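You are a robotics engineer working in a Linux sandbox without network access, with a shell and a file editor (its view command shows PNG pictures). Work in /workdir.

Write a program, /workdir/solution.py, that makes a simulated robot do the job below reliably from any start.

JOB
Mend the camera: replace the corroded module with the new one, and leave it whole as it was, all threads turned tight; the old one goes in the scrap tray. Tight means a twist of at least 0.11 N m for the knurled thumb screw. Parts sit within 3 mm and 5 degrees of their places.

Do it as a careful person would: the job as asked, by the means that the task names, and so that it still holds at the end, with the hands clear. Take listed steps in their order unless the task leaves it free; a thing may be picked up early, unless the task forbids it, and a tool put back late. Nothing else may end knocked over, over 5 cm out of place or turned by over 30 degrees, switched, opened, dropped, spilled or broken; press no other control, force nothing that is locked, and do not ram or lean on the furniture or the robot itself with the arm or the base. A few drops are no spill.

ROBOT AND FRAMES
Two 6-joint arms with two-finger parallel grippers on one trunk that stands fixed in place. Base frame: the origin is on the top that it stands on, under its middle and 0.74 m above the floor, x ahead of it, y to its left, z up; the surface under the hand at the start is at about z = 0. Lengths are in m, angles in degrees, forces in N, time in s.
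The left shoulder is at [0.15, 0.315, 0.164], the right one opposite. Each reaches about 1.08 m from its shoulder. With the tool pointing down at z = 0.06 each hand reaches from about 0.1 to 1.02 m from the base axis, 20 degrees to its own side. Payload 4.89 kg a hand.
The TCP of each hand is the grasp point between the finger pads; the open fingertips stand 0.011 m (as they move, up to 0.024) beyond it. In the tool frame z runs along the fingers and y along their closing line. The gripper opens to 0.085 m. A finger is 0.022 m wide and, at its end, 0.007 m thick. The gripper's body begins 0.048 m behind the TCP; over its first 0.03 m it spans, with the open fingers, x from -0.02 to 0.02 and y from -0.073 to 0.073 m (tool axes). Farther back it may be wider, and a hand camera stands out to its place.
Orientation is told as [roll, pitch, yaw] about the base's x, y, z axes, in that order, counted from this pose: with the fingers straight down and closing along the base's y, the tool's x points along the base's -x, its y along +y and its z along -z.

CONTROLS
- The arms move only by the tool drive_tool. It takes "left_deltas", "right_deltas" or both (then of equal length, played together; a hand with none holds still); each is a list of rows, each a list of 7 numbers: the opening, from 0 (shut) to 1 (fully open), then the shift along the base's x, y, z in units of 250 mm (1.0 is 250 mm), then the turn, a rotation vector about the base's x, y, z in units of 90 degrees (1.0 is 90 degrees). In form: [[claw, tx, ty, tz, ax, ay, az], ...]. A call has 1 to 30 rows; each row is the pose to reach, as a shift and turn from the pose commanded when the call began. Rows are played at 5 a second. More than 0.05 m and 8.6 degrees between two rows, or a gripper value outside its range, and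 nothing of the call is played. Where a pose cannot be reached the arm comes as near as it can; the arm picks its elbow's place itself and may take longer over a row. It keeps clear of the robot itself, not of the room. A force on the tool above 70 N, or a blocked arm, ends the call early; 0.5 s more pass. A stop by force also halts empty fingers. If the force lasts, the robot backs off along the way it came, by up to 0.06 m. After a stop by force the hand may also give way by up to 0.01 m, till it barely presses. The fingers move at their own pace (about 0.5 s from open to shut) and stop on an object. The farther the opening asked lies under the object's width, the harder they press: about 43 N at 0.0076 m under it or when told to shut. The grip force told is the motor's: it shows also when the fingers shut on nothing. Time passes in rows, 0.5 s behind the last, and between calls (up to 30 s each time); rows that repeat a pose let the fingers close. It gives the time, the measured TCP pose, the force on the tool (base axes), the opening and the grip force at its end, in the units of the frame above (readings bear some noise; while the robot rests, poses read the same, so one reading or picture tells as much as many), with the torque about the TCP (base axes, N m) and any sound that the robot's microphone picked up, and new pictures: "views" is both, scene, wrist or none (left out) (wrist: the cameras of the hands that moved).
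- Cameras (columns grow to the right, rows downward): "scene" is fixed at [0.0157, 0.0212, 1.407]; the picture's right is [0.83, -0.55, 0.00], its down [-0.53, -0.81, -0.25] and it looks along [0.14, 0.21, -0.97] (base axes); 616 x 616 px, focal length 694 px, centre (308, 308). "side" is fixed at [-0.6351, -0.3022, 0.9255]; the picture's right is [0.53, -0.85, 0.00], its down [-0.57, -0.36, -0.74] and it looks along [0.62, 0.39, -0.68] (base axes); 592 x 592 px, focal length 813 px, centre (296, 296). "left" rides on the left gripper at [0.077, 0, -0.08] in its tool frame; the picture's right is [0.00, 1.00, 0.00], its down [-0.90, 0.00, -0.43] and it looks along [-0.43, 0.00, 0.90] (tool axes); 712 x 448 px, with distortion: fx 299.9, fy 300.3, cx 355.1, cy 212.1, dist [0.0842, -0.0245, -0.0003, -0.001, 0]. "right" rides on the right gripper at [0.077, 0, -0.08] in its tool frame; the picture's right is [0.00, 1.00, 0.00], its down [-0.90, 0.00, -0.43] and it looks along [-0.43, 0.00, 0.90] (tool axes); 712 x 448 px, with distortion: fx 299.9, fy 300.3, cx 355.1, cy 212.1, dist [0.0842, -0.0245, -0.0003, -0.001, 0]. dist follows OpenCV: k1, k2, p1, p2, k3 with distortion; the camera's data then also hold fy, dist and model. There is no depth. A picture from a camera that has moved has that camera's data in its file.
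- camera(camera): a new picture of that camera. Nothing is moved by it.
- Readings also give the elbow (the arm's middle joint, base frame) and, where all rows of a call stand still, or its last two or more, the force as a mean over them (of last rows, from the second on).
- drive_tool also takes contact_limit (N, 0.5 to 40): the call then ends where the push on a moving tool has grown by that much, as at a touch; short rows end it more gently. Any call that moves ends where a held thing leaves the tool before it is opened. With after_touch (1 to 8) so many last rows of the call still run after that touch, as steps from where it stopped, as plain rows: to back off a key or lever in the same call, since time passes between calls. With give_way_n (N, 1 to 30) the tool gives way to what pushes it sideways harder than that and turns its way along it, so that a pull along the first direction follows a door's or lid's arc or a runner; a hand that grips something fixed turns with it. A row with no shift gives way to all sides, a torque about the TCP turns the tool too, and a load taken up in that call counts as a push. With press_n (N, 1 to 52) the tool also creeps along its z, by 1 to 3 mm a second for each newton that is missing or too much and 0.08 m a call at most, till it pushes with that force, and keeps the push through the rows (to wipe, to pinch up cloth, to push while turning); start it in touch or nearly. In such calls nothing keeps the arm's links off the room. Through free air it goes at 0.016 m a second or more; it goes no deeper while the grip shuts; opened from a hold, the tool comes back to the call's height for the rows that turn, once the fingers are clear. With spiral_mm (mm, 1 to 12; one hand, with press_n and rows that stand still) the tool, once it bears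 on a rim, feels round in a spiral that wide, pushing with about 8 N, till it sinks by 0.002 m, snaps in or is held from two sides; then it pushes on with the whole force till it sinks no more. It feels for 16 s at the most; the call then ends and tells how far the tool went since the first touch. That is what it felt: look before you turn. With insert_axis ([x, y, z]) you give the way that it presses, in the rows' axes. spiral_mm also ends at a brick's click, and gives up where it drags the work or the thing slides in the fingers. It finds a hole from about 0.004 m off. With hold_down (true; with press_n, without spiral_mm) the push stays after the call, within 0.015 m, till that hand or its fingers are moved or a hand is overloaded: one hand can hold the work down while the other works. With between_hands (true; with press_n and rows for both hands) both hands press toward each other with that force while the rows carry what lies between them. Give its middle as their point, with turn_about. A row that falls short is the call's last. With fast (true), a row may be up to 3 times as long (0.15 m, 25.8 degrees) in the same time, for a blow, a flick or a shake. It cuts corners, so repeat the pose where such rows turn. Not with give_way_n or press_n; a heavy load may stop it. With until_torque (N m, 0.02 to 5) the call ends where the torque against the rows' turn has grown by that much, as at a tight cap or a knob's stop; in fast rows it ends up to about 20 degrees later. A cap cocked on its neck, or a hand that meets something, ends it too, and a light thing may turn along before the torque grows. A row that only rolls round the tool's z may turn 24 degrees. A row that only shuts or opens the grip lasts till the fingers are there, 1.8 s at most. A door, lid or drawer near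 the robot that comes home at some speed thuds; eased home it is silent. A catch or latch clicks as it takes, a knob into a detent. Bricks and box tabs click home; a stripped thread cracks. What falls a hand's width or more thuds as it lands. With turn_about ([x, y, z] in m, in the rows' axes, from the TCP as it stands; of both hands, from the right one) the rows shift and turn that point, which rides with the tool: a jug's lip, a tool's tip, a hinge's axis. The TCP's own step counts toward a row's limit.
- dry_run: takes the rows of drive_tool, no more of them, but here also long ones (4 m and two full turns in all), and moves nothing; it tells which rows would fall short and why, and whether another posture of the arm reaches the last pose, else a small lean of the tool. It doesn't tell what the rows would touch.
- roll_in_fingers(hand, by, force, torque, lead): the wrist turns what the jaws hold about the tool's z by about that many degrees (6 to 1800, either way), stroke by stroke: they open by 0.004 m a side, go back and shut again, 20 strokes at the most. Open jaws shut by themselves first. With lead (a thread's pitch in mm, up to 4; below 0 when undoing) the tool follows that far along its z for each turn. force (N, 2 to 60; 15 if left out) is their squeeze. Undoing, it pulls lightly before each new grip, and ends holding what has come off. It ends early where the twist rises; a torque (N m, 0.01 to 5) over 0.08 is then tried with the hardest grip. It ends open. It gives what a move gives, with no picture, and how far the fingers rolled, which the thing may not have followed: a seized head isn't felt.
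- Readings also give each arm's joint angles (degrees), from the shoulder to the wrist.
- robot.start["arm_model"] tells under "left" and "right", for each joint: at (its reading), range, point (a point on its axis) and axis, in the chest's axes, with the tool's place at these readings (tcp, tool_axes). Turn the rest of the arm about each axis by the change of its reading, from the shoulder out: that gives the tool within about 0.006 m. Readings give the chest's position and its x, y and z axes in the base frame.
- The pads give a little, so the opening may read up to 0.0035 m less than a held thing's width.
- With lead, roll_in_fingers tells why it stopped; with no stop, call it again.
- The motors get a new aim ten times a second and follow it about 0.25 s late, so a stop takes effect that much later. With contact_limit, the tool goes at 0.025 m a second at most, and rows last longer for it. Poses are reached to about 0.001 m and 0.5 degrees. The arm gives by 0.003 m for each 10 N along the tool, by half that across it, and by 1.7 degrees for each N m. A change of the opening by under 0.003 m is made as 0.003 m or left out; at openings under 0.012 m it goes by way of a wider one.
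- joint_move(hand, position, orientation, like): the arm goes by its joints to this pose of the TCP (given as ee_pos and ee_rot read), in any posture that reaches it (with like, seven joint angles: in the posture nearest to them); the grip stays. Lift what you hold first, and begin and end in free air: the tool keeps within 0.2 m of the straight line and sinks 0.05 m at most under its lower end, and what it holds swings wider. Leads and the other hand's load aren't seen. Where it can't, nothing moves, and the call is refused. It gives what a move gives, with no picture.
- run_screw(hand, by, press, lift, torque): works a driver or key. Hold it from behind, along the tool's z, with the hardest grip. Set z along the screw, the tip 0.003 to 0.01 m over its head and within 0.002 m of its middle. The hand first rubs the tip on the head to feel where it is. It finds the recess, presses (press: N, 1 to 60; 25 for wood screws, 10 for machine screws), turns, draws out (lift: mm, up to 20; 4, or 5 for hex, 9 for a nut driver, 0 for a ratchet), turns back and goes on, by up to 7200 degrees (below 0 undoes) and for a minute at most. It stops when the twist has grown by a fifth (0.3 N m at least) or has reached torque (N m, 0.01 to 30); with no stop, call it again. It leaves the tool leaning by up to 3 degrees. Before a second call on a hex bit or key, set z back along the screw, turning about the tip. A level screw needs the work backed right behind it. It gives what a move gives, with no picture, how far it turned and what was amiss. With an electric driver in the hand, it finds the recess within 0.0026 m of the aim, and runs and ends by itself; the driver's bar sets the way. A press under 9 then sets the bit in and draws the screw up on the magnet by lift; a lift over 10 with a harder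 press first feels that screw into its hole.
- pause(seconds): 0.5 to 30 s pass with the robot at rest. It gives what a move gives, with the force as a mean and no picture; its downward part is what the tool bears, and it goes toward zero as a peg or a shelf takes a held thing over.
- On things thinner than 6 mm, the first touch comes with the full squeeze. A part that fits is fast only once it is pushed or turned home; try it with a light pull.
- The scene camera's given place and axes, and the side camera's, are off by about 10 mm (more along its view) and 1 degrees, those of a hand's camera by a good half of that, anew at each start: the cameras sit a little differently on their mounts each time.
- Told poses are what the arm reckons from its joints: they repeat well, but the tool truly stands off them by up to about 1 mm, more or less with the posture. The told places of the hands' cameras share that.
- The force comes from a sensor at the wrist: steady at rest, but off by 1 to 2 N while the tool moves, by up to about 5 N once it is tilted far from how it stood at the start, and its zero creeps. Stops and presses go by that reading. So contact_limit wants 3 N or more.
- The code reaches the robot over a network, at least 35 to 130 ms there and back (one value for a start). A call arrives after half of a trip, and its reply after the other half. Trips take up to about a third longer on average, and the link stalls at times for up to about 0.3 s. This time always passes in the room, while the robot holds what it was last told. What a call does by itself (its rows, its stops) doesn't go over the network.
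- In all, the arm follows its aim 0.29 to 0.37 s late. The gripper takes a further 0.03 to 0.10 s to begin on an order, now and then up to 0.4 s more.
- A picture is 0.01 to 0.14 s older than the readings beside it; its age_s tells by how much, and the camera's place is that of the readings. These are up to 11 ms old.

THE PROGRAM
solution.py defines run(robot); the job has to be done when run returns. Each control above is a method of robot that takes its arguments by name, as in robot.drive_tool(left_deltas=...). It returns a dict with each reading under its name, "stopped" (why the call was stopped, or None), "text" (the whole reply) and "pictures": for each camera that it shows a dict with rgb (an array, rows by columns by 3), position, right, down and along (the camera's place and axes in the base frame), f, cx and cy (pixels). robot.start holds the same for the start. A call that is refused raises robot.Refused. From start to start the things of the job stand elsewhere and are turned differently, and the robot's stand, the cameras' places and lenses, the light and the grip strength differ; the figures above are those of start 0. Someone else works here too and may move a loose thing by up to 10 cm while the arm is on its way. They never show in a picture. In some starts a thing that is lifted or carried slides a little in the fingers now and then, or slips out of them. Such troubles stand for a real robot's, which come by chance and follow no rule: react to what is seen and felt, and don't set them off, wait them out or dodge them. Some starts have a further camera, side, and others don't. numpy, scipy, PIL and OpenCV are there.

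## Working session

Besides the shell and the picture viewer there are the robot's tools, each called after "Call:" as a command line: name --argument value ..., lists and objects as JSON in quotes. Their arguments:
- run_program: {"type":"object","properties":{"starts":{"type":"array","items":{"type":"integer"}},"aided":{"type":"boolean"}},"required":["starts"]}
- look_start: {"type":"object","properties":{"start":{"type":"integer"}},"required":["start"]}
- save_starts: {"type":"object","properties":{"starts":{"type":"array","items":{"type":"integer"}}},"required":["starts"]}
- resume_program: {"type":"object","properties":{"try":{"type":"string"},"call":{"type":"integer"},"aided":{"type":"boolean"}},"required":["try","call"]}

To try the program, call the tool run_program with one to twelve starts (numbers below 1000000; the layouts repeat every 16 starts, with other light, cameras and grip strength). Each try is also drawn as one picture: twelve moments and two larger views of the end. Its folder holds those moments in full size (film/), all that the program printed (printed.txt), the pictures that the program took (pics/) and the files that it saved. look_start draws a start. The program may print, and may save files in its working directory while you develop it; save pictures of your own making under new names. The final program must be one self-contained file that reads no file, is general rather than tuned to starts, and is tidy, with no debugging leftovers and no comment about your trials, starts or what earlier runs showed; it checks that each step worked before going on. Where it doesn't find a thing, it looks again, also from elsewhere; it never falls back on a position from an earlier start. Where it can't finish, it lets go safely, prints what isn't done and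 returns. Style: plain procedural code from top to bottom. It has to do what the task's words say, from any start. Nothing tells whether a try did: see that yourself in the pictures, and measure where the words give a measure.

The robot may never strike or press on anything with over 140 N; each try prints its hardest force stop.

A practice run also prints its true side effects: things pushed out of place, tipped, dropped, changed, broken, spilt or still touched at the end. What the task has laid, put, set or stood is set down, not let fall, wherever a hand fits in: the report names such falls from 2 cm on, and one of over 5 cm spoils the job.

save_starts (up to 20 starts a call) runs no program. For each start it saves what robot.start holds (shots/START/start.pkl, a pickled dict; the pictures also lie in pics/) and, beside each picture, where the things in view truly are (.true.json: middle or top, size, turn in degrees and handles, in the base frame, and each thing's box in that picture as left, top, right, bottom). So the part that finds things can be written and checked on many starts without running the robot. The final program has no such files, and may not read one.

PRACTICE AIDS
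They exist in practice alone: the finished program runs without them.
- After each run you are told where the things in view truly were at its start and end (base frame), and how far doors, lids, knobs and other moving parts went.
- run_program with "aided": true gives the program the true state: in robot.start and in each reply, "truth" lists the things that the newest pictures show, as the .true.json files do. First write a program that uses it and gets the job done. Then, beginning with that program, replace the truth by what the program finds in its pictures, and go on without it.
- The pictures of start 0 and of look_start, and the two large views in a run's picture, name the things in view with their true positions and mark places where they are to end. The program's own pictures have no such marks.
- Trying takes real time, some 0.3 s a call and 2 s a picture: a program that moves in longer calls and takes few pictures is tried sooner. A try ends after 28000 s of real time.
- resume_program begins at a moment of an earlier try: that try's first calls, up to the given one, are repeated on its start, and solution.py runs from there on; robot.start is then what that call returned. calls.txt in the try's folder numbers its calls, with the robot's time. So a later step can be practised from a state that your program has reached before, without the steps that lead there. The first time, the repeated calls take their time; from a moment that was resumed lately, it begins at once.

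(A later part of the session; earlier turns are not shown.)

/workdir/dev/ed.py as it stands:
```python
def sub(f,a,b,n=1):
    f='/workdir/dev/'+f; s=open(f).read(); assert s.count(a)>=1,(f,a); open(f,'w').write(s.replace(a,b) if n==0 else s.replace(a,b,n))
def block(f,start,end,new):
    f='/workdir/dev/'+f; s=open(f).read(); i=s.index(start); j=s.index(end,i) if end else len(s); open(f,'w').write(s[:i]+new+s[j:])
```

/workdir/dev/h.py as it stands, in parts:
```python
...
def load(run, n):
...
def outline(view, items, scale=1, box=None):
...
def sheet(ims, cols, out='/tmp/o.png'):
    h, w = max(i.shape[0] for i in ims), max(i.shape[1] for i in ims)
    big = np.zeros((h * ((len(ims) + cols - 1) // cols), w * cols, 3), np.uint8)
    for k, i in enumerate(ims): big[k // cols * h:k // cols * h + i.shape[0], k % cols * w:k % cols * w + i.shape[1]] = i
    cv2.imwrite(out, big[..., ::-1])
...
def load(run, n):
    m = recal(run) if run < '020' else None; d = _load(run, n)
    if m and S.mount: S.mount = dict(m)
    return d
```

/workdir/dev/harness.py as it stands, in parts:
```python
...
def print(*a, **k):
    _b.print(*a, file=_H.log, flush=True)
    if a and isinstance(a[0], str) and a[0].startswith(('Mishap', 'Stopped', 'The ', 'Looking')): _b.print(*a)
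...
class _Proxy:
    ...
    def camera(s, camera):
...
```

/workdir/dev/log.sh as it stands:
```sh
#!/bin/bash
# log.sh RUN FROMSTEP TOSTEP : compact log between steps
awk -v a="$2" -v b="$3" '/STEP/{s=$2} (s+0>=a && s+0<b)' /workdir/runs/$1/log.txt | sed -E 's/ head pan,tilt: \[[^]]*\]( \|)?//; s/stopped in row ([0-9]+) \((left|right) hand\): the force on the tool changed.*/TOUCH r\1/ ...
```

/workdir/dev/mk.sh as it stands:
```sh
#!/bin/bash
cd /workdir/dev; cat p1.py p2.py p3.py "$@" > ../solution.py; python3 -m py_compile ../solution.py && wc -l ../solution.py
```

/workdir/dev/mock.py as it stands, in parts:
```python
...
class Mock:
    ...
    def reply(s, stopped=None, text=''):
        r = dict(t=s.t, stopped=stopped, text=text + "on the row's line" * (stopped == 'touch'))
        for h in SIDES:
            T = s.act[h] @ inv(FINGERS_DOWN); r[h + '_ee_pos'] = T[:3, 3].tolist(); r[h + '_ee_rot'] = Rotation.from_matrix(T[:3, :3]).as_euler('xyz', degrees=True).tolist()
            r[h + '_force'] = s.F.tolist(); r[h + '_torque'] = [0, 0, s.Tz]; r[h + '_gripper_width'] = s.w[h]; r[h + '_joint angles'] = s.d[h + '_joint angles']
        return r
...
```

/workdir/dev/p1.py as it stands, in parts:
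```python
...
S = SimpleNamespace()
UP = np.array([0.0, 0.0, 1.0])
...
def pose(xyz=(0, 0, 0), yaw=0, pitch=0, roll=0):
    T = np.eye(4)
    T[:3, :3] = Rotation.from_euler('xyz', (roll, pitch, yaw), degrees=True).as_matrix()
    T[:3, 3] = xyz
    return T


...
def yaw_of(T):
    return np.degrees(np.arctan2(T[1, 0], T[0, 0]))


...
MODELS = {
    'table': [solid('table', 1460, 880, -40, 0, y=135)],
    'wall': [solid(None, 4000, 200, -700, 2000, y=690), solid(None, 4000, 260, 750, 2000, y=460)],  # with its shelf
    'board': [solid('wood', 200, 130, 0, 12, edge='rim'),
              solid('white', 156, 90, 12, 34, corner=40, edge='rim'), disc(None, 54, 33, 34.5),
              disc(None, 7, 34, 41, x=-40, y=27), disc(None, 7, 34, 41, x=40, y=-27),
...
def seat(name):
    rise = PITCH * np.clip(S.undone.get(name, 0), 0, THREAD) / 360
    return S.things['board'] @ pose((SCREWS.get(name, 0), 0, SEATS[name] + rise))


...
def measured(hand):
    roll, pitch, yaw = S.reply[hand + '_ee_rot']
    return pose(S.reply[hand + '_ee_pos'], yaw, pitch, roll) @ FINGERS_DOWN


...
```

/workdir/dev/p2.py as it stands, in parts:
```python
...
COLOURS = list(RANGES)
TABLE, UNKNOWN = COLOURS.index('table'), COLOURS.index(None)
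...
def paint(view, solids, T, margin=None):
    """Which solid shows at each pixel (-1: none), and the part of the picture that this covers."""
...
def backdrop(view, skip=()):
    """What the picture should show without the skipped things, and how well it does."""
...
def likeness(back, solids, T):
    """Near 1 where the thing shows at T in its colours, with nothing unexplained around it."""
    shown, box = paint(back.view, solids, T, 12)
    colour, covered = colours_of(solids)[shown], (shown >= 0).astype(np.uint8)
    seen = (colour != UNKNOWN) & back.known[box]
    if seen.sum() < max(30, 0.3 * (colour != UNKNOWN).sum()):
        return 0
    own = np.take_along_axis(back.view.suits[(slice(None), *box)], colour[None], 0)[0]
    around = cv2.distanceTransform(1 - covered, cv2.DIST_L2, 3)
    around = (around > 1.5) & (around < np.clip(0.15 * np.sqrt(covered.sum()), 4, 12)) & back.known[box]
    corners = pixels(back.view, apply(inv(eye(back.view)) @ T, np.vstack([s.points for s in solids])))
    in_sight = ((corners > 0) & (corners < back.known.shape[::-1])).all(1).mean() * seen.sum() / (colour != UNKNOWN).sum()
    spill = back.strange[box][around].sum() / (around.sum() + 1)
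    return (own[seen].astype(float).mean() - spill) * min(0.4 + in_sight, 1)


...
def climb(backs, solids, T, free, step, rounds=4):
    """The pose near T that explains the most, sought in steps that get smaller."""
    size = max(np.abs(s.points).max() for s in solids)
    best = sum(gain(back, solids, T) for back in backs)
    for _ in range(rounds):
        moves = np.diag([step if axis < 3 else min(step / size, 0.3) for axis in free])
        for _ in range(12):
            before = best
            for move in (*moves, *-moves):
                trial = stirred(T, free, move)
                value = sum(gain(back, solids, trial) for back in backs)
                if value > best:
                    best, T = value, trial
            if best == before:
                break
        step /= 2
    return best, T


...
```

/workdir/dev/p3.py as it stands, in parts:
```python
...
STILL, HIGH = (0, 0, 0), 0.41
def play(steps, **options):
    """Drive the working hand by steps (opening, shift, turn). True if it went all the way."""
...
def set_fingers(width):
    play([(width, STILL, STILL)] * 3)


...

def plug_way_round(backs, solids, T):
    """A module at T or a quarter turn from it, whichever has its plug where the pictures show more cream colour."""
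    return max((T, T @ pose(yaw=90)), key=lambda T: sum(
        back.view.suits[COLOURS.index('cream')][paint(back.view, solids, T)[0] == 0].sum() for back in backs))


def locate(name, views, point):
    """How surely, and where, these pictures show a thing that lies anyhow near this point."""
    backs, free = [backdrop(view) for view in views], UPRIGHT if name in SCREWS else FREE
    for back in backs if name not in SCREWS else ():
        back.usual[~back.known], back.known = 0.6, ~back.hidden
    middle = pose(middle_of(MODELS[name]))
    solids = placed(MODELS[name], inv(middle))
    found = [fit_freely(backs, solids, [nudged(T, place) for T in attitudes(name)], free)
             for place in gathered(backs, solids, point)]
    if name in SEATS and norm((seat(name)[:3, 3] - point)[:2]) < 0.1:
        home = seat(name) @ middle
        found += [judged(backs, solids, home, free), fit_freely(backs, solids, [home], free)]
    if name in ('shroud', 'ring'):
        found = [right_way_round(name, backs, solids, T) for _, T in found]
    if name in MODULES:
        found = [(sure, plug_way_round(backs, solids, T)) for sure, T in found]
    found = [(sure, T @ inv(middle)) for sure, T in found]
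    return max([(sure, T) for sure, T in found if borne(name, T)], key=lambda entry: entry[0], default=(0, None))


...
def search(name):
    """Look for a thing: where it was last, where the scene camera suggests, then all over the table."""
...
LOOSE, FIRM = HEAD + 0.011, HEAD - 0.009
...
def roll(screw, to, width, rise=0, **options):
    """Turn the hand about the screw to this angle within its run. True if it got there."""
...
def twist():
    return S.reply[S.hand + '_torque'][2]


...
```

```bash
cd /workdir; cat > /tmp/e.py <<'E'
exec(open('/workdir/dev/ed.py').read())
block('p3.py','def plug_way_round','def locate(','''def plug_way_round(backs, solids, T):
    """A module at T or a quarter turn from it, whichever has its plug where the pictures show cream colour."""
    def cream(T):
        return sum((back.view.suits[COLOURS.index('cream')][paint(back.view, solids, T)[0] == 0] - 0.35).sum()
                   for back in backs)

    return max((T, T @ pose(yaw=90)), key=cream)


''')
E
python3 /tmp/e.py; cat > /tmp/a.py <<'E'
exec(open('/workdir/dev/h.py').read())
d=load('043_start112',21); v=d['view']; b=backdrop(v,('tray',))
im=outline(v,[(MODELS['tray'],S.things['tray'],(0,255,0))])
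sheet([im,(im*np.where(b.known,1,0.3)[...,None]).astype(np.uint8)],2)
E
python3 /tmp/a.py; grep -h "FIT tray" -B2 runs/043_*/log.txt runs/037_*/log.txt | grep -A1 "HOLD old" | grep FIT | cut -c1-110
```

```text
  FIT tray like 0.96 [ 462.6 -395.     0. ] z([0. 0. 1.]) y153.9 moved [ 0.  -0.7  0. ] [0.  0.  0.7] err [ 0.
  FIT tray like 0.94 [ 507.5 -404.7    0. ] z([0. 0. 1.]) y69.0 moved [1.5 0.  0. ] [0. 0. 0.] err [ 1.5  0.3 
  FIT tray like 0.93 [ 569.7 -441.3    0. ] z([0. 0. 1.]) y103.7 moved [ 0.  -0.7  0. ] [0. 0. 0.] err [-1.3 -
  FIT tray like 0.90 [ 465.1 -323.8    0. ] z([0. 0. 1.]) y135.0 moved [0.  0.8 0. ] [ 0.   0.  -0.7] err [ 1.
  FIT tray like 0.86 [129.2  79.1   0. ] z([0. 0. 1.]) y38.0 moved [ 0.8 -0.4  0. ] [0. 0. 0.] err [ 1.2  2.1 
  FIT tray like 0.82 [ 401.4 -342.4    0. ] z([0. 0. 1.]) y136.8 moved [-0.7 -0.7  0. ] [0.  0.  0.3] err [ 0.
  FIT tray like 0.00 [  59.4 -106.4    0. ] z([0. 0. 1.]) y44.1 moved [-0.4  0.   0. ] [0.  0.  0.7] err [-0.6
  FIT tray like 0.91 [  60.  -106.7    0. ] z([-0.  0.  1.]) y43.5 moved [ 0.  -0.4  0. ] [-0.  -0.  -0.3] err
  FIT tray like 0.96 [129.8  78.1   0. ] z([0. 0. 1.]) y37.5 moved [ 0.  -0.8  0. ] [ 0.   0.  -1.3] err [ 1.8
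  FIT tray like 0.93 [ 517.5 -373.4    0. ] z([0. 0. 1.]) y102.2 moved [ 0.8 -0.7  0. ] [0. 0. 0.] err [ 0.5 -
  FIT tray like 0.94 [206.7 -20.3   0. ] z([0. 0. 1.]) y62.5 moved [ 0.4 -0.4  0. ] [0. 0. 0.] err [ 0.7 -0.3 
  FIT tray like 0.92 [221.3 -15.9   0. ] z([0. 0. 1.]) y163.7 moved [0.4 0.8 0. ] [0. 0. 0.] err [ 0.3  2.1 -0
  FIT tray like 0.97 [ 463.1 -323.6    0. ] z([0. 0. 1.]) y135.6 moved [0.  0.8 0. ] [0. 0. 0.] err [-0.9  1.4
  FIT tray like 0.97 [ 450.  -314.3    0. ] z([0. 0. 1.]) y129.4 moved [ 0.  -0.4  0. ] [0. 0. 0.] err [ 1.  -
  FIT tray like 0.82 [ 462.9 -324.7    0. ] z([0. 0. 1.]) y135.8 moved [ 0.  -0.4  0. ] [ 0.   0.  -0.3] err [
  FIT tray like 0.86 [ 461.  -384.3    0. ] z([0. 0. 1.]) y38.3 moved [0.4 0.  0. ] [ 0.   0.  -0.7] err [-1. 
  FIT tray like 0.96 [ 444.7 -369.     0. ] z([0. 0. 1.]) y155.9 moved [-0.7 -0.7  0. ] [0. 0. 0.] err [-0.3 -
  FIT tray like 0.95 [182.  -31.9   0. ] z([0. 0. 1.]) y23.9 moved [-0.4  0.   0. ] [0. 0. 0.] err [ 0.   0.1 
  FIT tray like 0.96 [140.9  40.6   0. ] z([0. 0. 1.]) y143.7 moved [-0.4  0.   0. ] [0. 0. 0.] err [-1.1  0.6
  FIT tray like 0.85 [128.9  75.1   0. ] z([0. 0. 1.]) y38.2 moved [ 0.4 -1.1  0. ] [0.  0.  0.3] err [ 0.9 -1
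  FIT tray like 0.94 [ 400.6 -341.5    0. ] z([0. 0. 1.]) y137.2 moved [ 0.  -0.7  0. ] [0.  0.  0.3] err [-0.
  FIT tray like 0.95 [206.1 -18.1   0. ] z([0. 0. 1.]) y62.5 moved [0. 0. 0.] [0. 0. 0.] err [ 0.1  1.9 -0. ] 
  FIT tray like 0.73 [  59.7 -106.2    0. ] z([0. 0. 1.]) y43.4 moved [0.4 0.8 0. ] [ 0.   0.  -0.7] err [-0.3
  FIT tray like 0.94 [ 530.8 -408.9    0. ] z([0. 0. 1.]) y96.6 moved [0.4 0.  0. ] [ 0.  0. -1.] err [ 0.8  0
  FIT tray like 0.91 [222.4 -16.5   0. ] z([0. 0. 1.]) y163.3 moved [0.  0.4 0. ] [ 0.   0.  -0.3] err [ 1.4  
```

View /tmp/o.png

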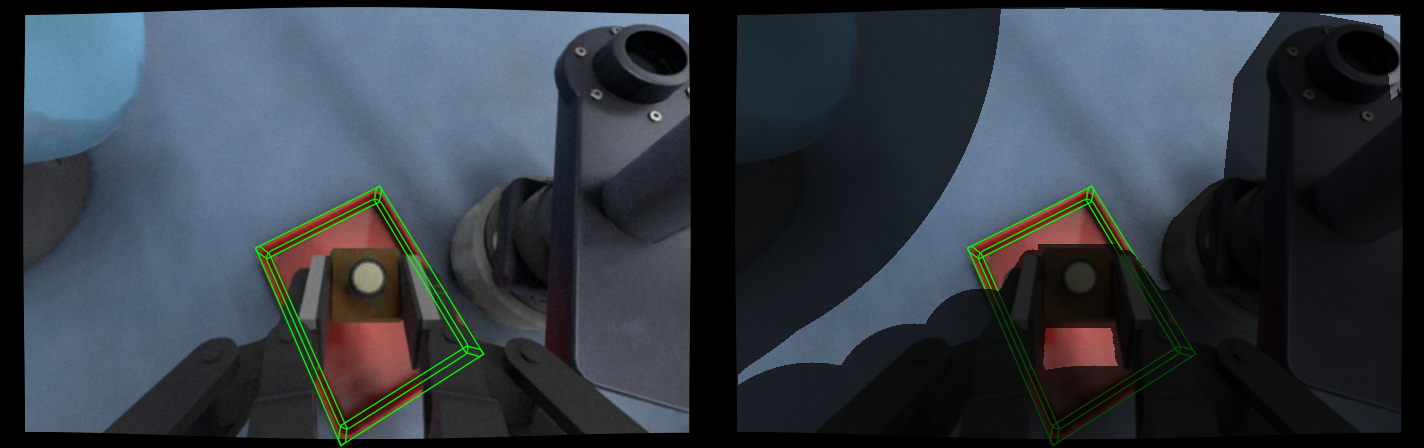

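```bash
cd /workdir; cat > /tmp/e.py <<'E'
exec(open('/workdir/dev/ed.py').read())
sub('p2.py',"if seen.sum() < max(30, 0.3 * (colour != UNKNOWN).sum()):","if seen.sum() < np.clip(0.3 * (colour != UNKNOWN).sum(), 30, 4000):")
E
python3 /tmp/e.py; grep -il crack runs/*/log.txt runs/*/printed.txt | head; grep -oh "heard: [a-z ,]*" runs/04*/log.txt runs/037*/log.txt | sort | uniq -c; python3 - <<'E'
import re,glob
for f in sorted(glob.glob('/workdir/runs/043_*/log.txt')):
    out=[];cur=[]
    for l in open(f):
        m=re.search(r'(\w+)>(roll|set_fingers) .* Tz (\S+) w (\S+)(.*)',l)
        if m and m[1]=='twist_home' and float(m[4])<0.02: cur.append(m[3][1:] if m[3][0]=='0' else m[3])
        elif m and m[1]=='tighten_screw' and 'stopped' in m[5]: cur.append('['+m[3]+']')
        elif 'is tightened' in l: out.append(' '.join(cur)); cur=[]
    print(f[14:26],' | '.join(out))
E
```

```text
     24 heard: pop
     22 heard: snap
043_start100 [-0.06] .08 .07 .12 .08 .19 .18 | [-0.1] .04 .1 .1 .11 .16 .14 .15 .12 .2 .12 .13 .17 .13 .01 .13 .09 .05 .11 .22 .19
043_start101 [-0.01] [-0.05] .09 .09 .11 .04 .13 .16 .15 .2 .14 .2 .14 .19 .12 .24 .26 | [0.03] .04 .04 .1 .13 .07 .17 .11 .14 .16 .2 .2
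043_start102 [-0.08] .07 .1 .13 .2 .09 .17 .23 .22 | [-0.08] .08 .06 .12 .18 .17 .16 .2 .18
043_start104 [-0.04] .07 .13 .14 .08 .06 .1 .16 .13 .13 .14 .16 .2 .21 | [-0.05] .11 .12 .17 .17 .12 .13 .07 .16 .16 .16 .14 .2 .13 .23 .18 .18 .16 .24 .16 .14 .12 .06 .11 .2 .23
043_start109 [-0.08] .01 .09 .06 .13 .17 .22 | [-0.11] .15 .04 .2 .14 .08 .19 .07 .2 .27
043_start110 [-0.03] .05 .07 .12 .16 .11 .18 .13 .2 .18 .2 .21 | [-0.05] .12 .08 .11 .15 .22 .19 .22 .18 .13 .25 .2
043_start112 [0.0] [0.01] [-0.01] .09 .09 .12 .16 .17 .13 .12 .23 .16 .22 .24 | [-0.04] .01 -0.01 .0 .0 .0 .0 -0.01 .01 .01 .0 .01 .0 .0 .01 .0 .01 .01 .02 .0 -0.01 .01 .02 .01 .0 .01 [-0.1] .08 .09 .16 .09 .12 .13 .13 .13 .2 .11 .25 .22
043_start125 [-0.11] .09 .12 .03 .14 .13 .05 .07 .01 .17 .12 .15 .18 .2 | [-0.07] .04 .11 .1 .11 .19 .13 .17 .24
043_start131 [-0.04] .14 .1 .12 .16 .19 .26 .21 | [-0.03] .13 .15 .17 .15 .17 .15 .21 .14 .11 .07 .19 .15 .16 .19 .21 .2
043_start143 [-0.01] .09 .12 .14 .1 .11 .15 .17 .21 .14 .26 .25 | [-0.03] .11 .06 .11 .14 .14 .14 .18 .13 .24 .18 .23 .18 .25 .2
043_start146 [-0.04] .09 .05 .16 .18 .13 .21 .18 | [0.0] .13 .12 .15 .19 .19 .19 .19 .2 .26
043_start88/ [-0.11] .11 .09 .1 .05 .11 .18 .18 | [-0.14] .15 .12 .18 .16
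```

```bash
cd /workdir; cat dev/res.py; grep -h STEP runs/043_start100/log.txt | tail -4; grep -h STEP runs/043_start104/log.txt | tail -4;  dev/log.sh 043_start100 16 17 | tail -42 | cut -c1-170; for r in runs/043_*; do python3 - $r <<'E'
import sys,pickle,glob
d=pickle.load(open(sorted(glob.glob(sys.argv[1]+'/v*.pkl'))[-2],'rb'))
print(sys.argv[1], d['S']['reply']['left_gripper_force'], d['S']['reply']['right_gripper_force'])
E
done
```

```text
"""res.py RUN:STEP ... [extra.py]: build solution.py that goes on after that step; prints the calls to resume at"""
import sys, zlib, base64, pickle, os
L = []
for a in [a for a in sys.argv[1:] if ':' in a]:
    run, step = a.split(':'); raw = open('/workdir/runs/%s/s%02d.pkl' % (run, int(step)), 'rb').read()
    L.append(base64.b64encode(zlib.compress(raw)).decode()); print(run, 'resume at call', pickle.loads(raw)[2])
open('/workdir/dev/_resume.py', 'w').write('_RESUME = %r\n' % L)
os.system('/workdir/dev/mk.sh harness.py _resume.py ' + ' '.join(a for a in sys.argv[1:] if ':' not in a))
  STEP 14 call 397
  STEP 15 call 415
  STEP 16 call 446
  STEP 17 call 503
  STEP 14 call 357
  STEP 15 call 375
  STEP 16 call 427
  STEP 17 call 477
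   c463 1024 r tighten_screw>roll 9 [0.1811,-0.2263,0.072] [0.2,0.0,36.6] F [0.5,-1.3,3.8] Tz -0.01 w 0.0164 
   c464 1026 r tighten_screw>roll 9 [0.1808,-0.2265,0.072] [0.2,-0.1,-167.4] F [0.5,-0.4,0.2] Tz 0.0 w 0.0272 
   c465 1029 r tighten_screw>roll 9 [0.181,-0.2263,0.0718] [0.2,0.0,36.5] F [-0.1,-1.3,3.4] Tz -0.02 w 0.0168 
   c466 1032 r tighten_screw>roll 9 [0.1809,-0.2261,0.0709] [0.3,-0.1,-167.5] F [0.6,-0.3,0.2] Tz -0.03 w 0.0276 
   c467 1035 r tighten_screw>roll 9 [0.1809,-0.2263,0.0706] [0.3,-0.1,36.6] F [0.4,0.1,0.5] Tz 0.0 w 0.0168 
   c468 1038 r tighten_screw>roll 9 [0.1808,-0.2262,0.0709] [0.1,-0.1,-167.4] F [0.8,-0.3,0.3] Tz -0.02 w 0.0276 
   c469 1041 r tighten_screw>roll 9 [0.181,-0.2262,0.0707] [0.2,-0.1,36.9] F [0.9,-0.7,0.9] Tz -0.01 w 0.0168 
   c470 1044 r tighten_screw>roll 9 [0.1809,-0.2261,0.0704] [-0.1,-0.1,-167.5] F [0.6,-0.3,0.7] Tz -0.02 w 0.0276 
   c471 1047 r tighten_screw>roll 9 [0.1806,-0.2263,0.0704] [0.0,-0.1,36.6] F [0.4,0.2,0.2] Tz -0.02 w 0.0164 
   c472 1050 r tighten_screw>roll 9 [0.1806,-0.2261,0.0703] [0.1,-0.2,-167.3] F [0.7,-0.5,1.0] Tz -0.02 w 0.0272 
   c473 1053 r tighten_screw>roll 9 [0.1808,-0.2262,0.07] [0.0,-0.2,36.9] F [1.2,-0.2,0.7] Tz -0.01 w 0.0168 
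   c474 1056 r tighten_screw>roll 9 [0.1807,-0.2261,0.0705] [0.1,0.0,-167.5] F [0.4,-0.3,0.5] Tz -0.02 w 0.0272 
   c475 1059 r tighten_screw>roll 9 [0.1807,-0.2263,0.0703] [0.1,0.0,36.5] F [0.1,-1.2,3.8] Tz 0.0 w 0.0168 
   c476 1062 r tighten_screw>roll 9 [0.1809,-0.2264,0.0695] [0.2,-0.1,-167.6] F [0.3,-0.5,0.6] Tz -0.02 w 0.0276 
   c477 1065 r tighten_screw>roll 9 [0.1811,-0.2263,0.0696] [0.2,-0.1,64.6] F [0.2,-0.3,0.6] Tz -0.1 w 0.0168 stopped in row 9: the torque grew by the amount asked
   c478 1067 r tighten_screw>twist_home>roll 7 [0.1812,-0.2262,0.0694] [0.3,-0.1,167.0] F [0.4,-0.5,0.9] Tz -0.01 w 0.0276 
   c479 1069 r tighten_screw>twist_home>set_fingers 3 [0.1811,-0.2262,0.0693] [0.3,-0.1,166.9] F [0.5,-0.2,0.9] Tz -0.02 w 0.0276 
   c480 1070 r tighten_screw>twist_home>set_fingers 3 [0.1811,-0.2262,0.0693] [0.3,-0.1,166.9] F [0.6,-0.3,0.9] Tz -0.02 w 0.0276 
   c481 1071 r tighten_screw>twist_home>set_fingers 3 [0.1811,-0.2262,0.0693] [0.3,-0.1,166.9] F [0.5,-0.3,1.2] Tz -0.01 w 0.0276 
   c482 1073 r tighten_screw>twist_home>roll 3 [0.1811,-0.2264,0.0694] [0.3,-0.1,162.1] F [0.2,-0.9,1.7] Tz 0.04 w 0.0168 
   c483 1074 r tighten_screw>twist_home>roll 3 [0.1811,-0.2264,0.0694] [0.2,-0.1,157.3] F [1.4,-0.3,0.9] Tz 0.1 w 0.0168 
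   c484 1076 r tighten_screw>twist_home>roll 3 [0.1811,-0.2264,0.0694] [0.2,0.0,152.3] F [1.4,-0.6,0.6] Tz 0.1 w 0.0168 
   c485 1077 r tighten_screw>twist_home>roll 3 [0.1811,-0.2264,0.0694] [0.2,0.0,147.3] F [1.1,-0.5,0.5] Tz 0.11 w 0.0168 
   c486 1078 r tighten_screw>twist_home>roll 3 [0.1811,-0.2264,0.0694] [0.1,0.0,142.4] F [1.1,-0.5,0.5] Tz 0.16 w 0.0168 
   c487 1080 r tighten_screw>twist_home>roll 3 [0.1811,-0.2264,0.0694] [0.1,0.0,140.4] F [0.5,-0.7,0.7] Tz 0.14 w 0.0168 
   c488 1081 r tighten_screw>twist_home>roll 3 [0.1811,-0.2264,0.0694] [0.2,0.0,138.4] F [1.5,0.0,0.7] Tz 0.15 w 0.0168 
   c489 1082 r tighten_screw>twist_home>roll 3 [0.181,-0.2264,0.0693] [0.2,0.0,136.5] F [1.5,0.2,0.5] Tz 0.12 w 0.0168 
   c490 1084 r tighten_screw>twist_home>roll 3 [0.181,-0.2263,0.0693] [0.2,0.0,134.4] F [0.0,-0.6,2.0] Tz 0.2 w 0.0168 
   c491 1085 r tighten_screw>twist_home>roll 3 [0.1809,-0.2263,0.0693] [0.2,0.0,132.5] F [1.2,-0.2,0.9] Tz 0.12 w 0.0168 
   c492 1086 r tighten_screw>twist_home>roll 3 [0.1809,-0.2262,0.0693] [0.2,0.0,130.5] F [1.4,0.0,1.1] Tz 0.13 w 0.0168 
   c493 1088 r tighten_screw>twist_home>roll 3 [0.1808,-0.2261,0.0692] [0.1,0.0,128.4] F [0.7,-0.2,0.8] Tz 0.17 w 0.0168 
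   c494 1089 r tighten_screw>twist_home>roll 3 [0.1808,-0.2261,0.0692] [0.1,0.0,126.4] F [0.4,-0.3,0.5] Tz 0.13 w 0.0168 
   c495 1091 r tighten_screw>twist_home>roll 3 [0.1807,-0.226,0.0692] [0.0,-0.1,124.0] F [1.3,0.0,0.9] Tz 0.01 w 0.0168 
   c496 1093 r tighten_screw>twist_home>roll 3 [0.1807,-0.2259,0.0694] [0.0,-0.1,119.3] F [1.1,0.5,1.0] Tz 0.13 w 0.0168 
   c497 1094 r tighten_screw>twist_home>roll 3 [0.1807,-0.2259,0.0694] [0.0,-0.1,117.2] F [1.6,0.1,0.8] Tz 0.09 w 0.0168 
   c498 1096 r tighten_screw>twist_home>roll 3 [0.1805,-0.2258,0.0695] [0.0,-0.2,112.4] F [1.8,-0.3,1.1] Tz 0.05 w 0.0168 
   c499 1097 r tighten_screw>twist_home>roll 3 [0.1805,-0.2258,0.0696] [0.0,-0.2,107.3] F [1.9,-0.1,0.5] Tz 0.11 w 0.0164 
   c500 1098 r tighten_screw>twist_home>roll 3 [0.1806,-0.2259,0.0697] [0.1,0.1,102.5] F [0.7,0.1,0.6] Tz 0.22 w 0.0168 
   c501 1100 r tighten_screw>twist_home>roll 3 [0.1806,-0.2259,0.0697] [0.1,0.1,100.6] F [1.6,0.2,0.8] Tz 0.19 w 0.0168 
The left thumb screw is tightened to 0.21 N m.
   c502 1102 r tighten_screw>leave_screw>set_fingers 3 [0.1807,-0.2259,0.0697] [0.1,0.1,100.0] F [0.3,0.1,0.5] Tz -0.02 w 0.0272 
   c503 1104 r leave_screw>shift 4 [0.1806,-0.2264,0.1247] [0.1,0.1,100.0] F [0.9,-0.5,0.9] Tz -0.03 w 0.0272 
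runs/043_start100 0.0 35.8
runs/043_start101 0.1 43.5
runs/043_start102 0.1 34.5
runs/043_start104 0.1 40.2
runs/043_start109 0.0 0.0
runs/043_start110 0.0 40.8
runs/043_start112 0.0 0.0
runs/043_start125 32.4 0.1
runs/043_start131 0.2 40.8
runs/043_start143 0.0 0.1
runs/043_start146 34.9 0.0
runs/043_start88 0.0 43.8
```

```bash
cd /workdir; cat > dev/tw.py <<'E'
def _yaw(name):
    r = S.robot.r.camera(camera=S.hand)
    ts = [t for t in r['truth'] if 'screw' in t['name']]
    t = min(ts, key=lambda t: norm(np.array(t['centre']) - seat(name)[:3, 3]))
    return t['yaw']
def twist_home(screw):
    roll(screw, min(screw.span, max(screw.at, 150)), LOOSE)
    print('TW start yaw', _yaw(screw.name), 'idle', twist())
    for k in range(14):
        roll(screw, screw.at - 4, FIRM); a = [twist()]
        for _ in range(3): set_fingers(FIRM); a.append(twist())
        print('TW', k, a, 'hand %.1f' % yaw_of(measured(S.hand)), 'screw', _yaw(screw.name), S.reply[S.hand + '_gripper_force'])
    for k in range(6):
        play([(0, STILL, STILL)] * 2 + [(0, STILL, -5 * UP)] * 2); a = [twist()]
        for _ in range(3): set_fingers(0); a.append(twist())
        print('TW shut', k, a, 'hand %.1f' % yaw_of(measured(S.hand)), 'screw', _yaw(screw.name), S.reply[S.hand + '_gripper_force'])
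    r = S.robot.r.roll_in_fingers(hand=S.hand, by=60, torque=0.14, lead=0.7, force=40)
    print('TW roll', r['text'][-500:].replace('\n', ' | '), 'screw', _yaw(screw.name)); S.reply = r; S.aim[S.hand] = measured(S.hand)
    return True
E
python3 dev/res.py 043_start100:16 043_start102:16 dev/../dev/tw.py 2>&1 | tail -3; python3 dev/res.py 043_start100:16 043_start102:16 tw.py
```

```text
1956 ../solution.py
043_start100 resume at call 446
043_start102 resume at call 399
1975 ../solution.py
043_start100 resume at call 446
043_start102 resume at call 399
```

Call:
resume_program --try "043_start100" --call 446 --aided true

```text
start 100: the program ran to its end; ended at 1165 s after 129 calls; force stops 0; side effects: none; picture: runs/044_start100/film.png
truly, at the start (base frame, m): infrared lamp ring middle [0.225, -0.27, 0.053], turned -45.0 degrees; lens shroud middle [0.225, -0.27, 0.046], turned -45.0 degrees; dome cover middle [0.225, -0.27, 0.062], turned -45.0 degrees; new module middle [0.356, -0.221, 0.015], turned 115.0 degrees; knurled thumb screw middle [0.181, -0.226, 0.043], turned -45.0 degrees; knurled thumb screw middle [0.269, -0.314, 0.043], turned -45.0 degrees; corroded module middle [0.225, -0.27, 0.045], turned -45.0 degrees; scrap top [0.462, -0.394, 0.004], turned -26.0 degrees; leaflet middle [0.469, -0.037, 0.133], turned -50.0 degrees; scrap tray middle [0.462, -0.394, 0.013], turned -26.0 degrees
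truly, at the end (base frame, m): infrared lamp ring middle [0.225, -0.271, 0.053], turned -37.0 degrees; lens shroud middle [0.224, -0.27, 0.046], turned -45.0 degrees; dome cover middle [0.225, -0.27, 0.062], turned -45.0 degrees; new module middle [0.225, -0.27, 0.045], turned 135.0 degrees; knurled thumb screw middle [0.181, -0.226, 0.043], turned -110.0 degrees; knurled thumb screw middle [0.269, -0.314, 0.043], turned 95.0 degrees; corroded module middle [0.462, -0.394, 0.025], turned -45.0 degrees; scrap top [0.462, -0.394, 0.004], turned -26.0 degrees; leaflet middle [0.469, -0.037, 0.133], turned -50.0 degrees; scrap tray middle [0.462, -0.394, 0.013], turned -26.0 degrees
The camera is mended.
```

```bash
cd /workdir; d=$(ls -d runs/* | tail -1); echo $d; grep -E "^TW|stopped" $d/log.txt | cut -c1-600
```

```text
runs/044_start100
   c469 1042 r attempt>tighten_screw>roll 9 [0.181, -0.2264, 0.0708] [0.2, 0.1, 53.3] F [0.9, -0.6, 1.0] Tz -0.03 w 0.0168 stopped in row 9 (right hand): the torque grew by the amount asked
TW start yaw 32.0 idle -0.03
TW 0 [-0.01, -0.01, -0.01, -0.03] hand 2.6 screw 29.0 35.0
TW 1 [-0.02, -0.03, -0.04, -0.03] hand -1.5 screw 25.0 34.7
TW 2 [0.02, -0.01, -0.01, -0.02] hand -5.4 screw 21.0 35.1
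TW 3 [0.01, -0.02, -0.02, -0.03] hand -9.6 screw 17.0 34.4
TW 4 [-0.03, -0.02, -0.03, -0.03] hand -13.4 screw 13.0 34.7
TW 5 [-0.02, -0.05, -0.05, -0.05] hand -17.6 screw 9.0 35.0
TW 6 [0.0, -0.03, 0.0, 0.01] hand -21.3 screw 6.0 34.6
TW 7 [0.01, 0.0, -0.01, -0.02] hand -25.6 screw 2.0 35.4
TW 8 [-0.02, -0.04, -0.04, -0.04] hand -29.6 screw -2.0 34.5
TW 9 [-0.02, -0.05, -0.04, -0.01] hand -33.3 screw -6.0 34.7
TW 10 [-0.04, -0.04, -0.03, -0.04] hand -37.4 screw -10.0 34.7
TW 11 [0.0, 0.0, 0.0, 0.0] hand -41.7 screw -14.0 35.0
TW 12 [-0.01, -0.02, 0.0, -0.03] hand -45.4 screw -17.0 34.2
TW 13 [0.0, -0.01, 0.0, -0.01] hand -49.5 screw -21.0 34.1
TW shut 0 [-0.04, -0.04, -0.04, -0.03] hand -54.4 screw -26.0 34.8
TW shut 1 [0.0, -0.01, -0.02, -0.02] hand -59.5 screw -31.0 34.8
TW shut 2 [-0.01, -0.04, -0.04, -0.03] hand -64.6 screw -36.0 34.7
TW shut 3 [-0.02, -0.02, -0.04, -0.04] hand -69.5 screw -40.0 34.7
TW shut 4 [-0.03, -0.02, 0.0, 0.0] hand -74.6 screw -45.0 35.0
TW shut 5 [-0.01, -0.01, -0.01, 0.0] hand -79.5 screw -50.0 33.9
TW roll eft_elbow: [-0.092, 0.4599, 0.5591] | right_ee_pos: [0.1809, -0.2264, 0.0706] | right_ee_rot: [0.0, 0.1, 40.6] | right_force: [0.9, -0.3, 0.6] | right_mean force: [1.06, -0.35, 0.34] | right_torque: [0.05, 0.15, -0.02] | right_gripper_width: 0.0252 | right_gripper_force: 0.0 | right_joint angles: [22.2, -37.4, 0.0, 156.2, 118.7, 90.1, -18.4] | right_elbow: [-0.181, -0.5109, 0.5021] | chest position: [0.0, -0.0001, 0.164] | chest axes: [[1.0, 0.0, 0.0], [0.0, 1.0, 0.0], [0.0, 0.0, 1.0]] | fingers rolled: 60.0 | strokes: 1 screw -110.0
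```

```bash
cd /workdir; python3 - <<'E'
s=open('dev/tw.py').read()
s=s.replace("""        print('TW', k, a,""","""        if k == 5 and np.mean(a) < 0.04: return False
        print('TW', k, a,""").replace("range(14)","range(12)")
open('dev/tw.py','w').write(s)
E
python3 dev/res.py 043_start100:16 043_start102:16 tw.py
```

```text
1976 ../solution.py
043_start100 resume at call 446
043_start102 resume at call 399
```

Call:
resume_program --try "043_start100" --call 446 --aided true

```text
start 100: the program ran to its end; ended at 1220 s after 158 calls; force stops 0; side effects: none; picture: runs/045_start100/film.png
truly, at the start (base frame, m): infrared lamp ring middle [0.225, -0.27, 0.053], turned -45.0 degrees; lens shroud middle [0.225, -0.27, 0.046], turned -45.0 degrees; dome cover middle [0.225, -0.27, 0.062], turned -45.0 degrees; new module middle [0.356, -0.221, 0.015], turned 115.0 degrees; knurled thumb screw middle [0.181, -0.226, 0.043], turned -45.0 degrees; knurled thumb screw middle [0.269, -0.314, 0.043], turned -45.0 degrees; corroded module middle [0.225, -0.27, 0.045], turned -45.0 degrees; scrap top [0.462, -0.394, 0.004], turned -26.0 degrees; leaflet middle [0.469, -0.037, 0.133], turned -50.0 degrees; scrap tray middle [0.462, -0.394, 0.013], turned -26.0 degrees
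truly, at the end (base frame, m): infrared lamp ring middle [0.225, -0.271, 0.053], turned -37.0 degrees; lens shroud middle [0.224, -0.27, 0.046], turned -45.0 degrees; dome cover middle [0.225, -0.27, 0.062], turned -45.0 degrees; new module middle [0.225, -0.27, 0.045], turned 135.0 degrees; knurled thumb screw middle [0.181, -0.226, 0.043], turned 105.0 degrees; knurled thumb screw middle [0.269, -0.314, 0.043], turned 95.0 degrees; corroded module middle [0.462, -0.394, 0.025], turned -45.0 degrees; scrap top [0.462, -0.394, 0.004], turned -26.0 degrees; leaflet middle [0.469, -0.037, 0.133], turned -50.0 degrees; scrap tray middle [0.462, -0.394, 0.013], turned -26.0 degrees
The camera is mended.
```

```bash
cd /workdir; d=$(ls -d runs/* | tail -1); echo $d; grep -E "^TW|stopped" $d/log.txt | sed 's/eft_elbow.*chest axes//' | cut -c1-400
```

```text
runs/045_start100
   c469 1042 r attempt>tighten_screw>roll 9 [0.181, -0.2264, 0.0708] [0.2, 0.1, 53.3] F [0.9, -0.6, 1.0] Tz -0.03 w 0.0168 stopped in row 9 (right hand): the torque grew by the amount asked
TW start yaw 32.0 idle -0.03
TW 0 [-0.01, -0.01, -0.01, -0.03] hand 2.6 screw 29.0 35.0
TW 1 [-0.02, -0.03, -0.04, -0.03] hand -1.5 screw 25.0 34.7
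TW 2 [0.01, -0.01, -0.01, -0.02] hand -5.7 screw 21.0 35.3
TW 3 [0.0, -0.03, -0.02, -0.03] hand -9.7 screw 17.0 35.0
TW 4 [-0.01, 0.0, -0.03, -0.03] hand -13.4 screw 13.0 34.8
   c502 1101 r attempt>tighten_screw>roll 9 [0.1809, -0.2263, 0.0697] [0.2, 0.0, 61.8] F [0.8, -0.2, 1.0] Tz -0.18 w 0.0164 stopped in row 9 (right hand): the torque grew by the amount asked
TW start yaw 122.0 idle -0.02
TW 0 [0.07, -0.01, -0.08, -0.04] hand 3.5 screw 122.0 35.9
TW 1 [0.18, -0.03, -0.04, -0.01] hand -0.6 screw 121.0 35.9
TW 2 [0.19, 0.06, 0.06, 0.06] hand -4.6 screw 118.0 36.2
TW 3 [0.22, 0.06, 0.1, 0.01] hand -8.5 screw 115.0 35.8
TW 4 [0.21, 0.09, 0.06, 0.0] hand -12.7 screw 111.0 36.0
TW 5 [0.16, 0.02, 0.04, 0.09] hand -16.8 screw 109.0 35.5
TW 6 [0.23, 0.03, 0.06, 0.08] hand -20.7 screw 108.0 36.6
TW 7 [0.18, 0.02, 0.04, 0.06] hand -24.8 screw 107.0 36.4
TW 8 [0.15, -0.02, -0.01, -0.02] hand -28.8 screw 107.0 36.8
TW 9 [0.14, 0.04, -0.03, -0.06] hand -32.7 screw 106.0 36.6
TW 10 [0.09, -0.07, -0.05, -0.05] hand -36.7 screw 107.0 36.0
TW 11 [0.1, -0.05, -0.02, 0.0] hand -40.9 screw 107.0 36.1
TW shut 0 [0.11, 0.04, 0.01, 0.0] hand -45.5 screw 106.0 36.2
TW shut 1 [0.12, 0.06, 0.08, 0.07] hand -50.5 screw 105.0 35.2
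TW shut 2 [0.02, 0.01, 0.04, 0.04] hand -55.5 screw 104.0 36.1
TW shut 3 [0.1, -0.04, -0.03, -0.07] hand -60.7 screw 104.0 37.2
TW shut 4 [0.08, -0.08, -0.08, -0.06] hand -65.9 screw 104.0 36.2
TW shut 5 [0.06, -0.09, -0.08, -0.07] hand -70.8 screw 104.0 36.2
TW roll 251, 0.0691] | right_ee_rot: [0.3, -0.2, 104.6] | right_force: [0.8, -0.4, 0.4] | right_mean force: [1.05, -0.28, 0.44] | right_torque: [0.08, 0.12, -0.04] | right_gripper_width: 0.0252 | right_gripper_force: 0.0 | right_joint angles: [22.2, -36.9, 0.0, 156.3, 119.1, 89.8, -82.5] | right_elbow: [-0.1786, -0.5099, 0.5039] | chest position: [0.0, -0.0001, 0.164] | chest axes: [[1.0, 0.0, 0.0
```

```bash
cd /workdir; dev/mk.sh; python3 -m pyflakes solution.py 2>&1 | head; awk 'length>120{print FILENAME":"FNR": "$0}' dev/p1.py dev/p2.py dev/p3.py; python3 - <<'E'
import ast,re
s=open('/workdir/solution.py').read(); t=ast.parse(s)
names=[n.name for n in t.body if isinstance(n,(ast.FunctionDef,ast.ClassDef))]
for n in t.body:
    if isinstance(n,ast.Assign):
        for x in ast.walk(n.targets[0]):
            if isinstance(x,ast.Name): names.append(x.id)
print([n for n in names if len(re.findall(r'\b%s\b'%n,s))<2])
print({a:len(re.findall(r'S\.%s\b'%a,s)) for a in set(re.findall(r'\bS\.(\w+)',s))})
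print([n.name for n in t.body if isinstance(n,ast.FunctionDef) and not ast.get_docstring(n) and len(n.body)>3])
E
```

```text
1868 ../solution.py
python3.13: No module named pyflakes
dev/p1.py:127:     'ring': [disc('green', 38, 0, 9.6, edge='outline'), disc(None, 33, 9.6, 9.7), disc(None, 14.8, 9.7, 9.8, edge='rim'),
dev/p2.py:170:     in_sight = ((corners > 0) & (corners < back.known.shape[::-1])).all(1).mean() * seen.sum() / (colour != UNKNOWN).sum()
dev/p2.py:309:         own = cv2.GaussianBlur(own.astype(np.float32), (0, 0), 0.35 * size * back.view.K[0, 0] / apply(camera, point)[2])
dev/p3.py:585: PECKS = np.array([STILL] + [apply(pose(yaw=turn), (0.0012 * k, 0, 0)) for k in (1, 2) for turn in range(0, 360, 60 // k)])
dev/p3.py:706:         index = np.clip(np.round((all_points - S.map_centre)[:, :2] / MAP_CELL).astype(int) + MAP_SIDE // 2, 0, MAP_SIDE - 1)
dev/p3.py:851:     fits += [refine([back], MODELS[held.name], nudged(held.in_tool, (0, 0, out), (0, pitch, 0)), free, None, (12, 6, 3, 2))
[]
{'aim': 22, 'robot': 3, 'felt': 3, 'bad_places': 3, 'hands': 8, 'last_seen': 14, 'rakes_left': 3, 'base': 9, 'caution': 6, 'map': 3, 'map_centre': 3, 'reply': 19, 'hand': 56, 'trail': 3, 'camera_errs': 3, 'first_views': 2, 'random': 8, 'held': 34, 'undone': 14, 'things': 66, 'boards': 5, 'width': 5, 'dead_ends': 3, 'mount': 8, 'snapped': 6, 'bad_grips': 6, 'parked': 10}
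['pose', 'judged', 'straight', 'tighten_screw', 'begin', 'job', 'run']
```

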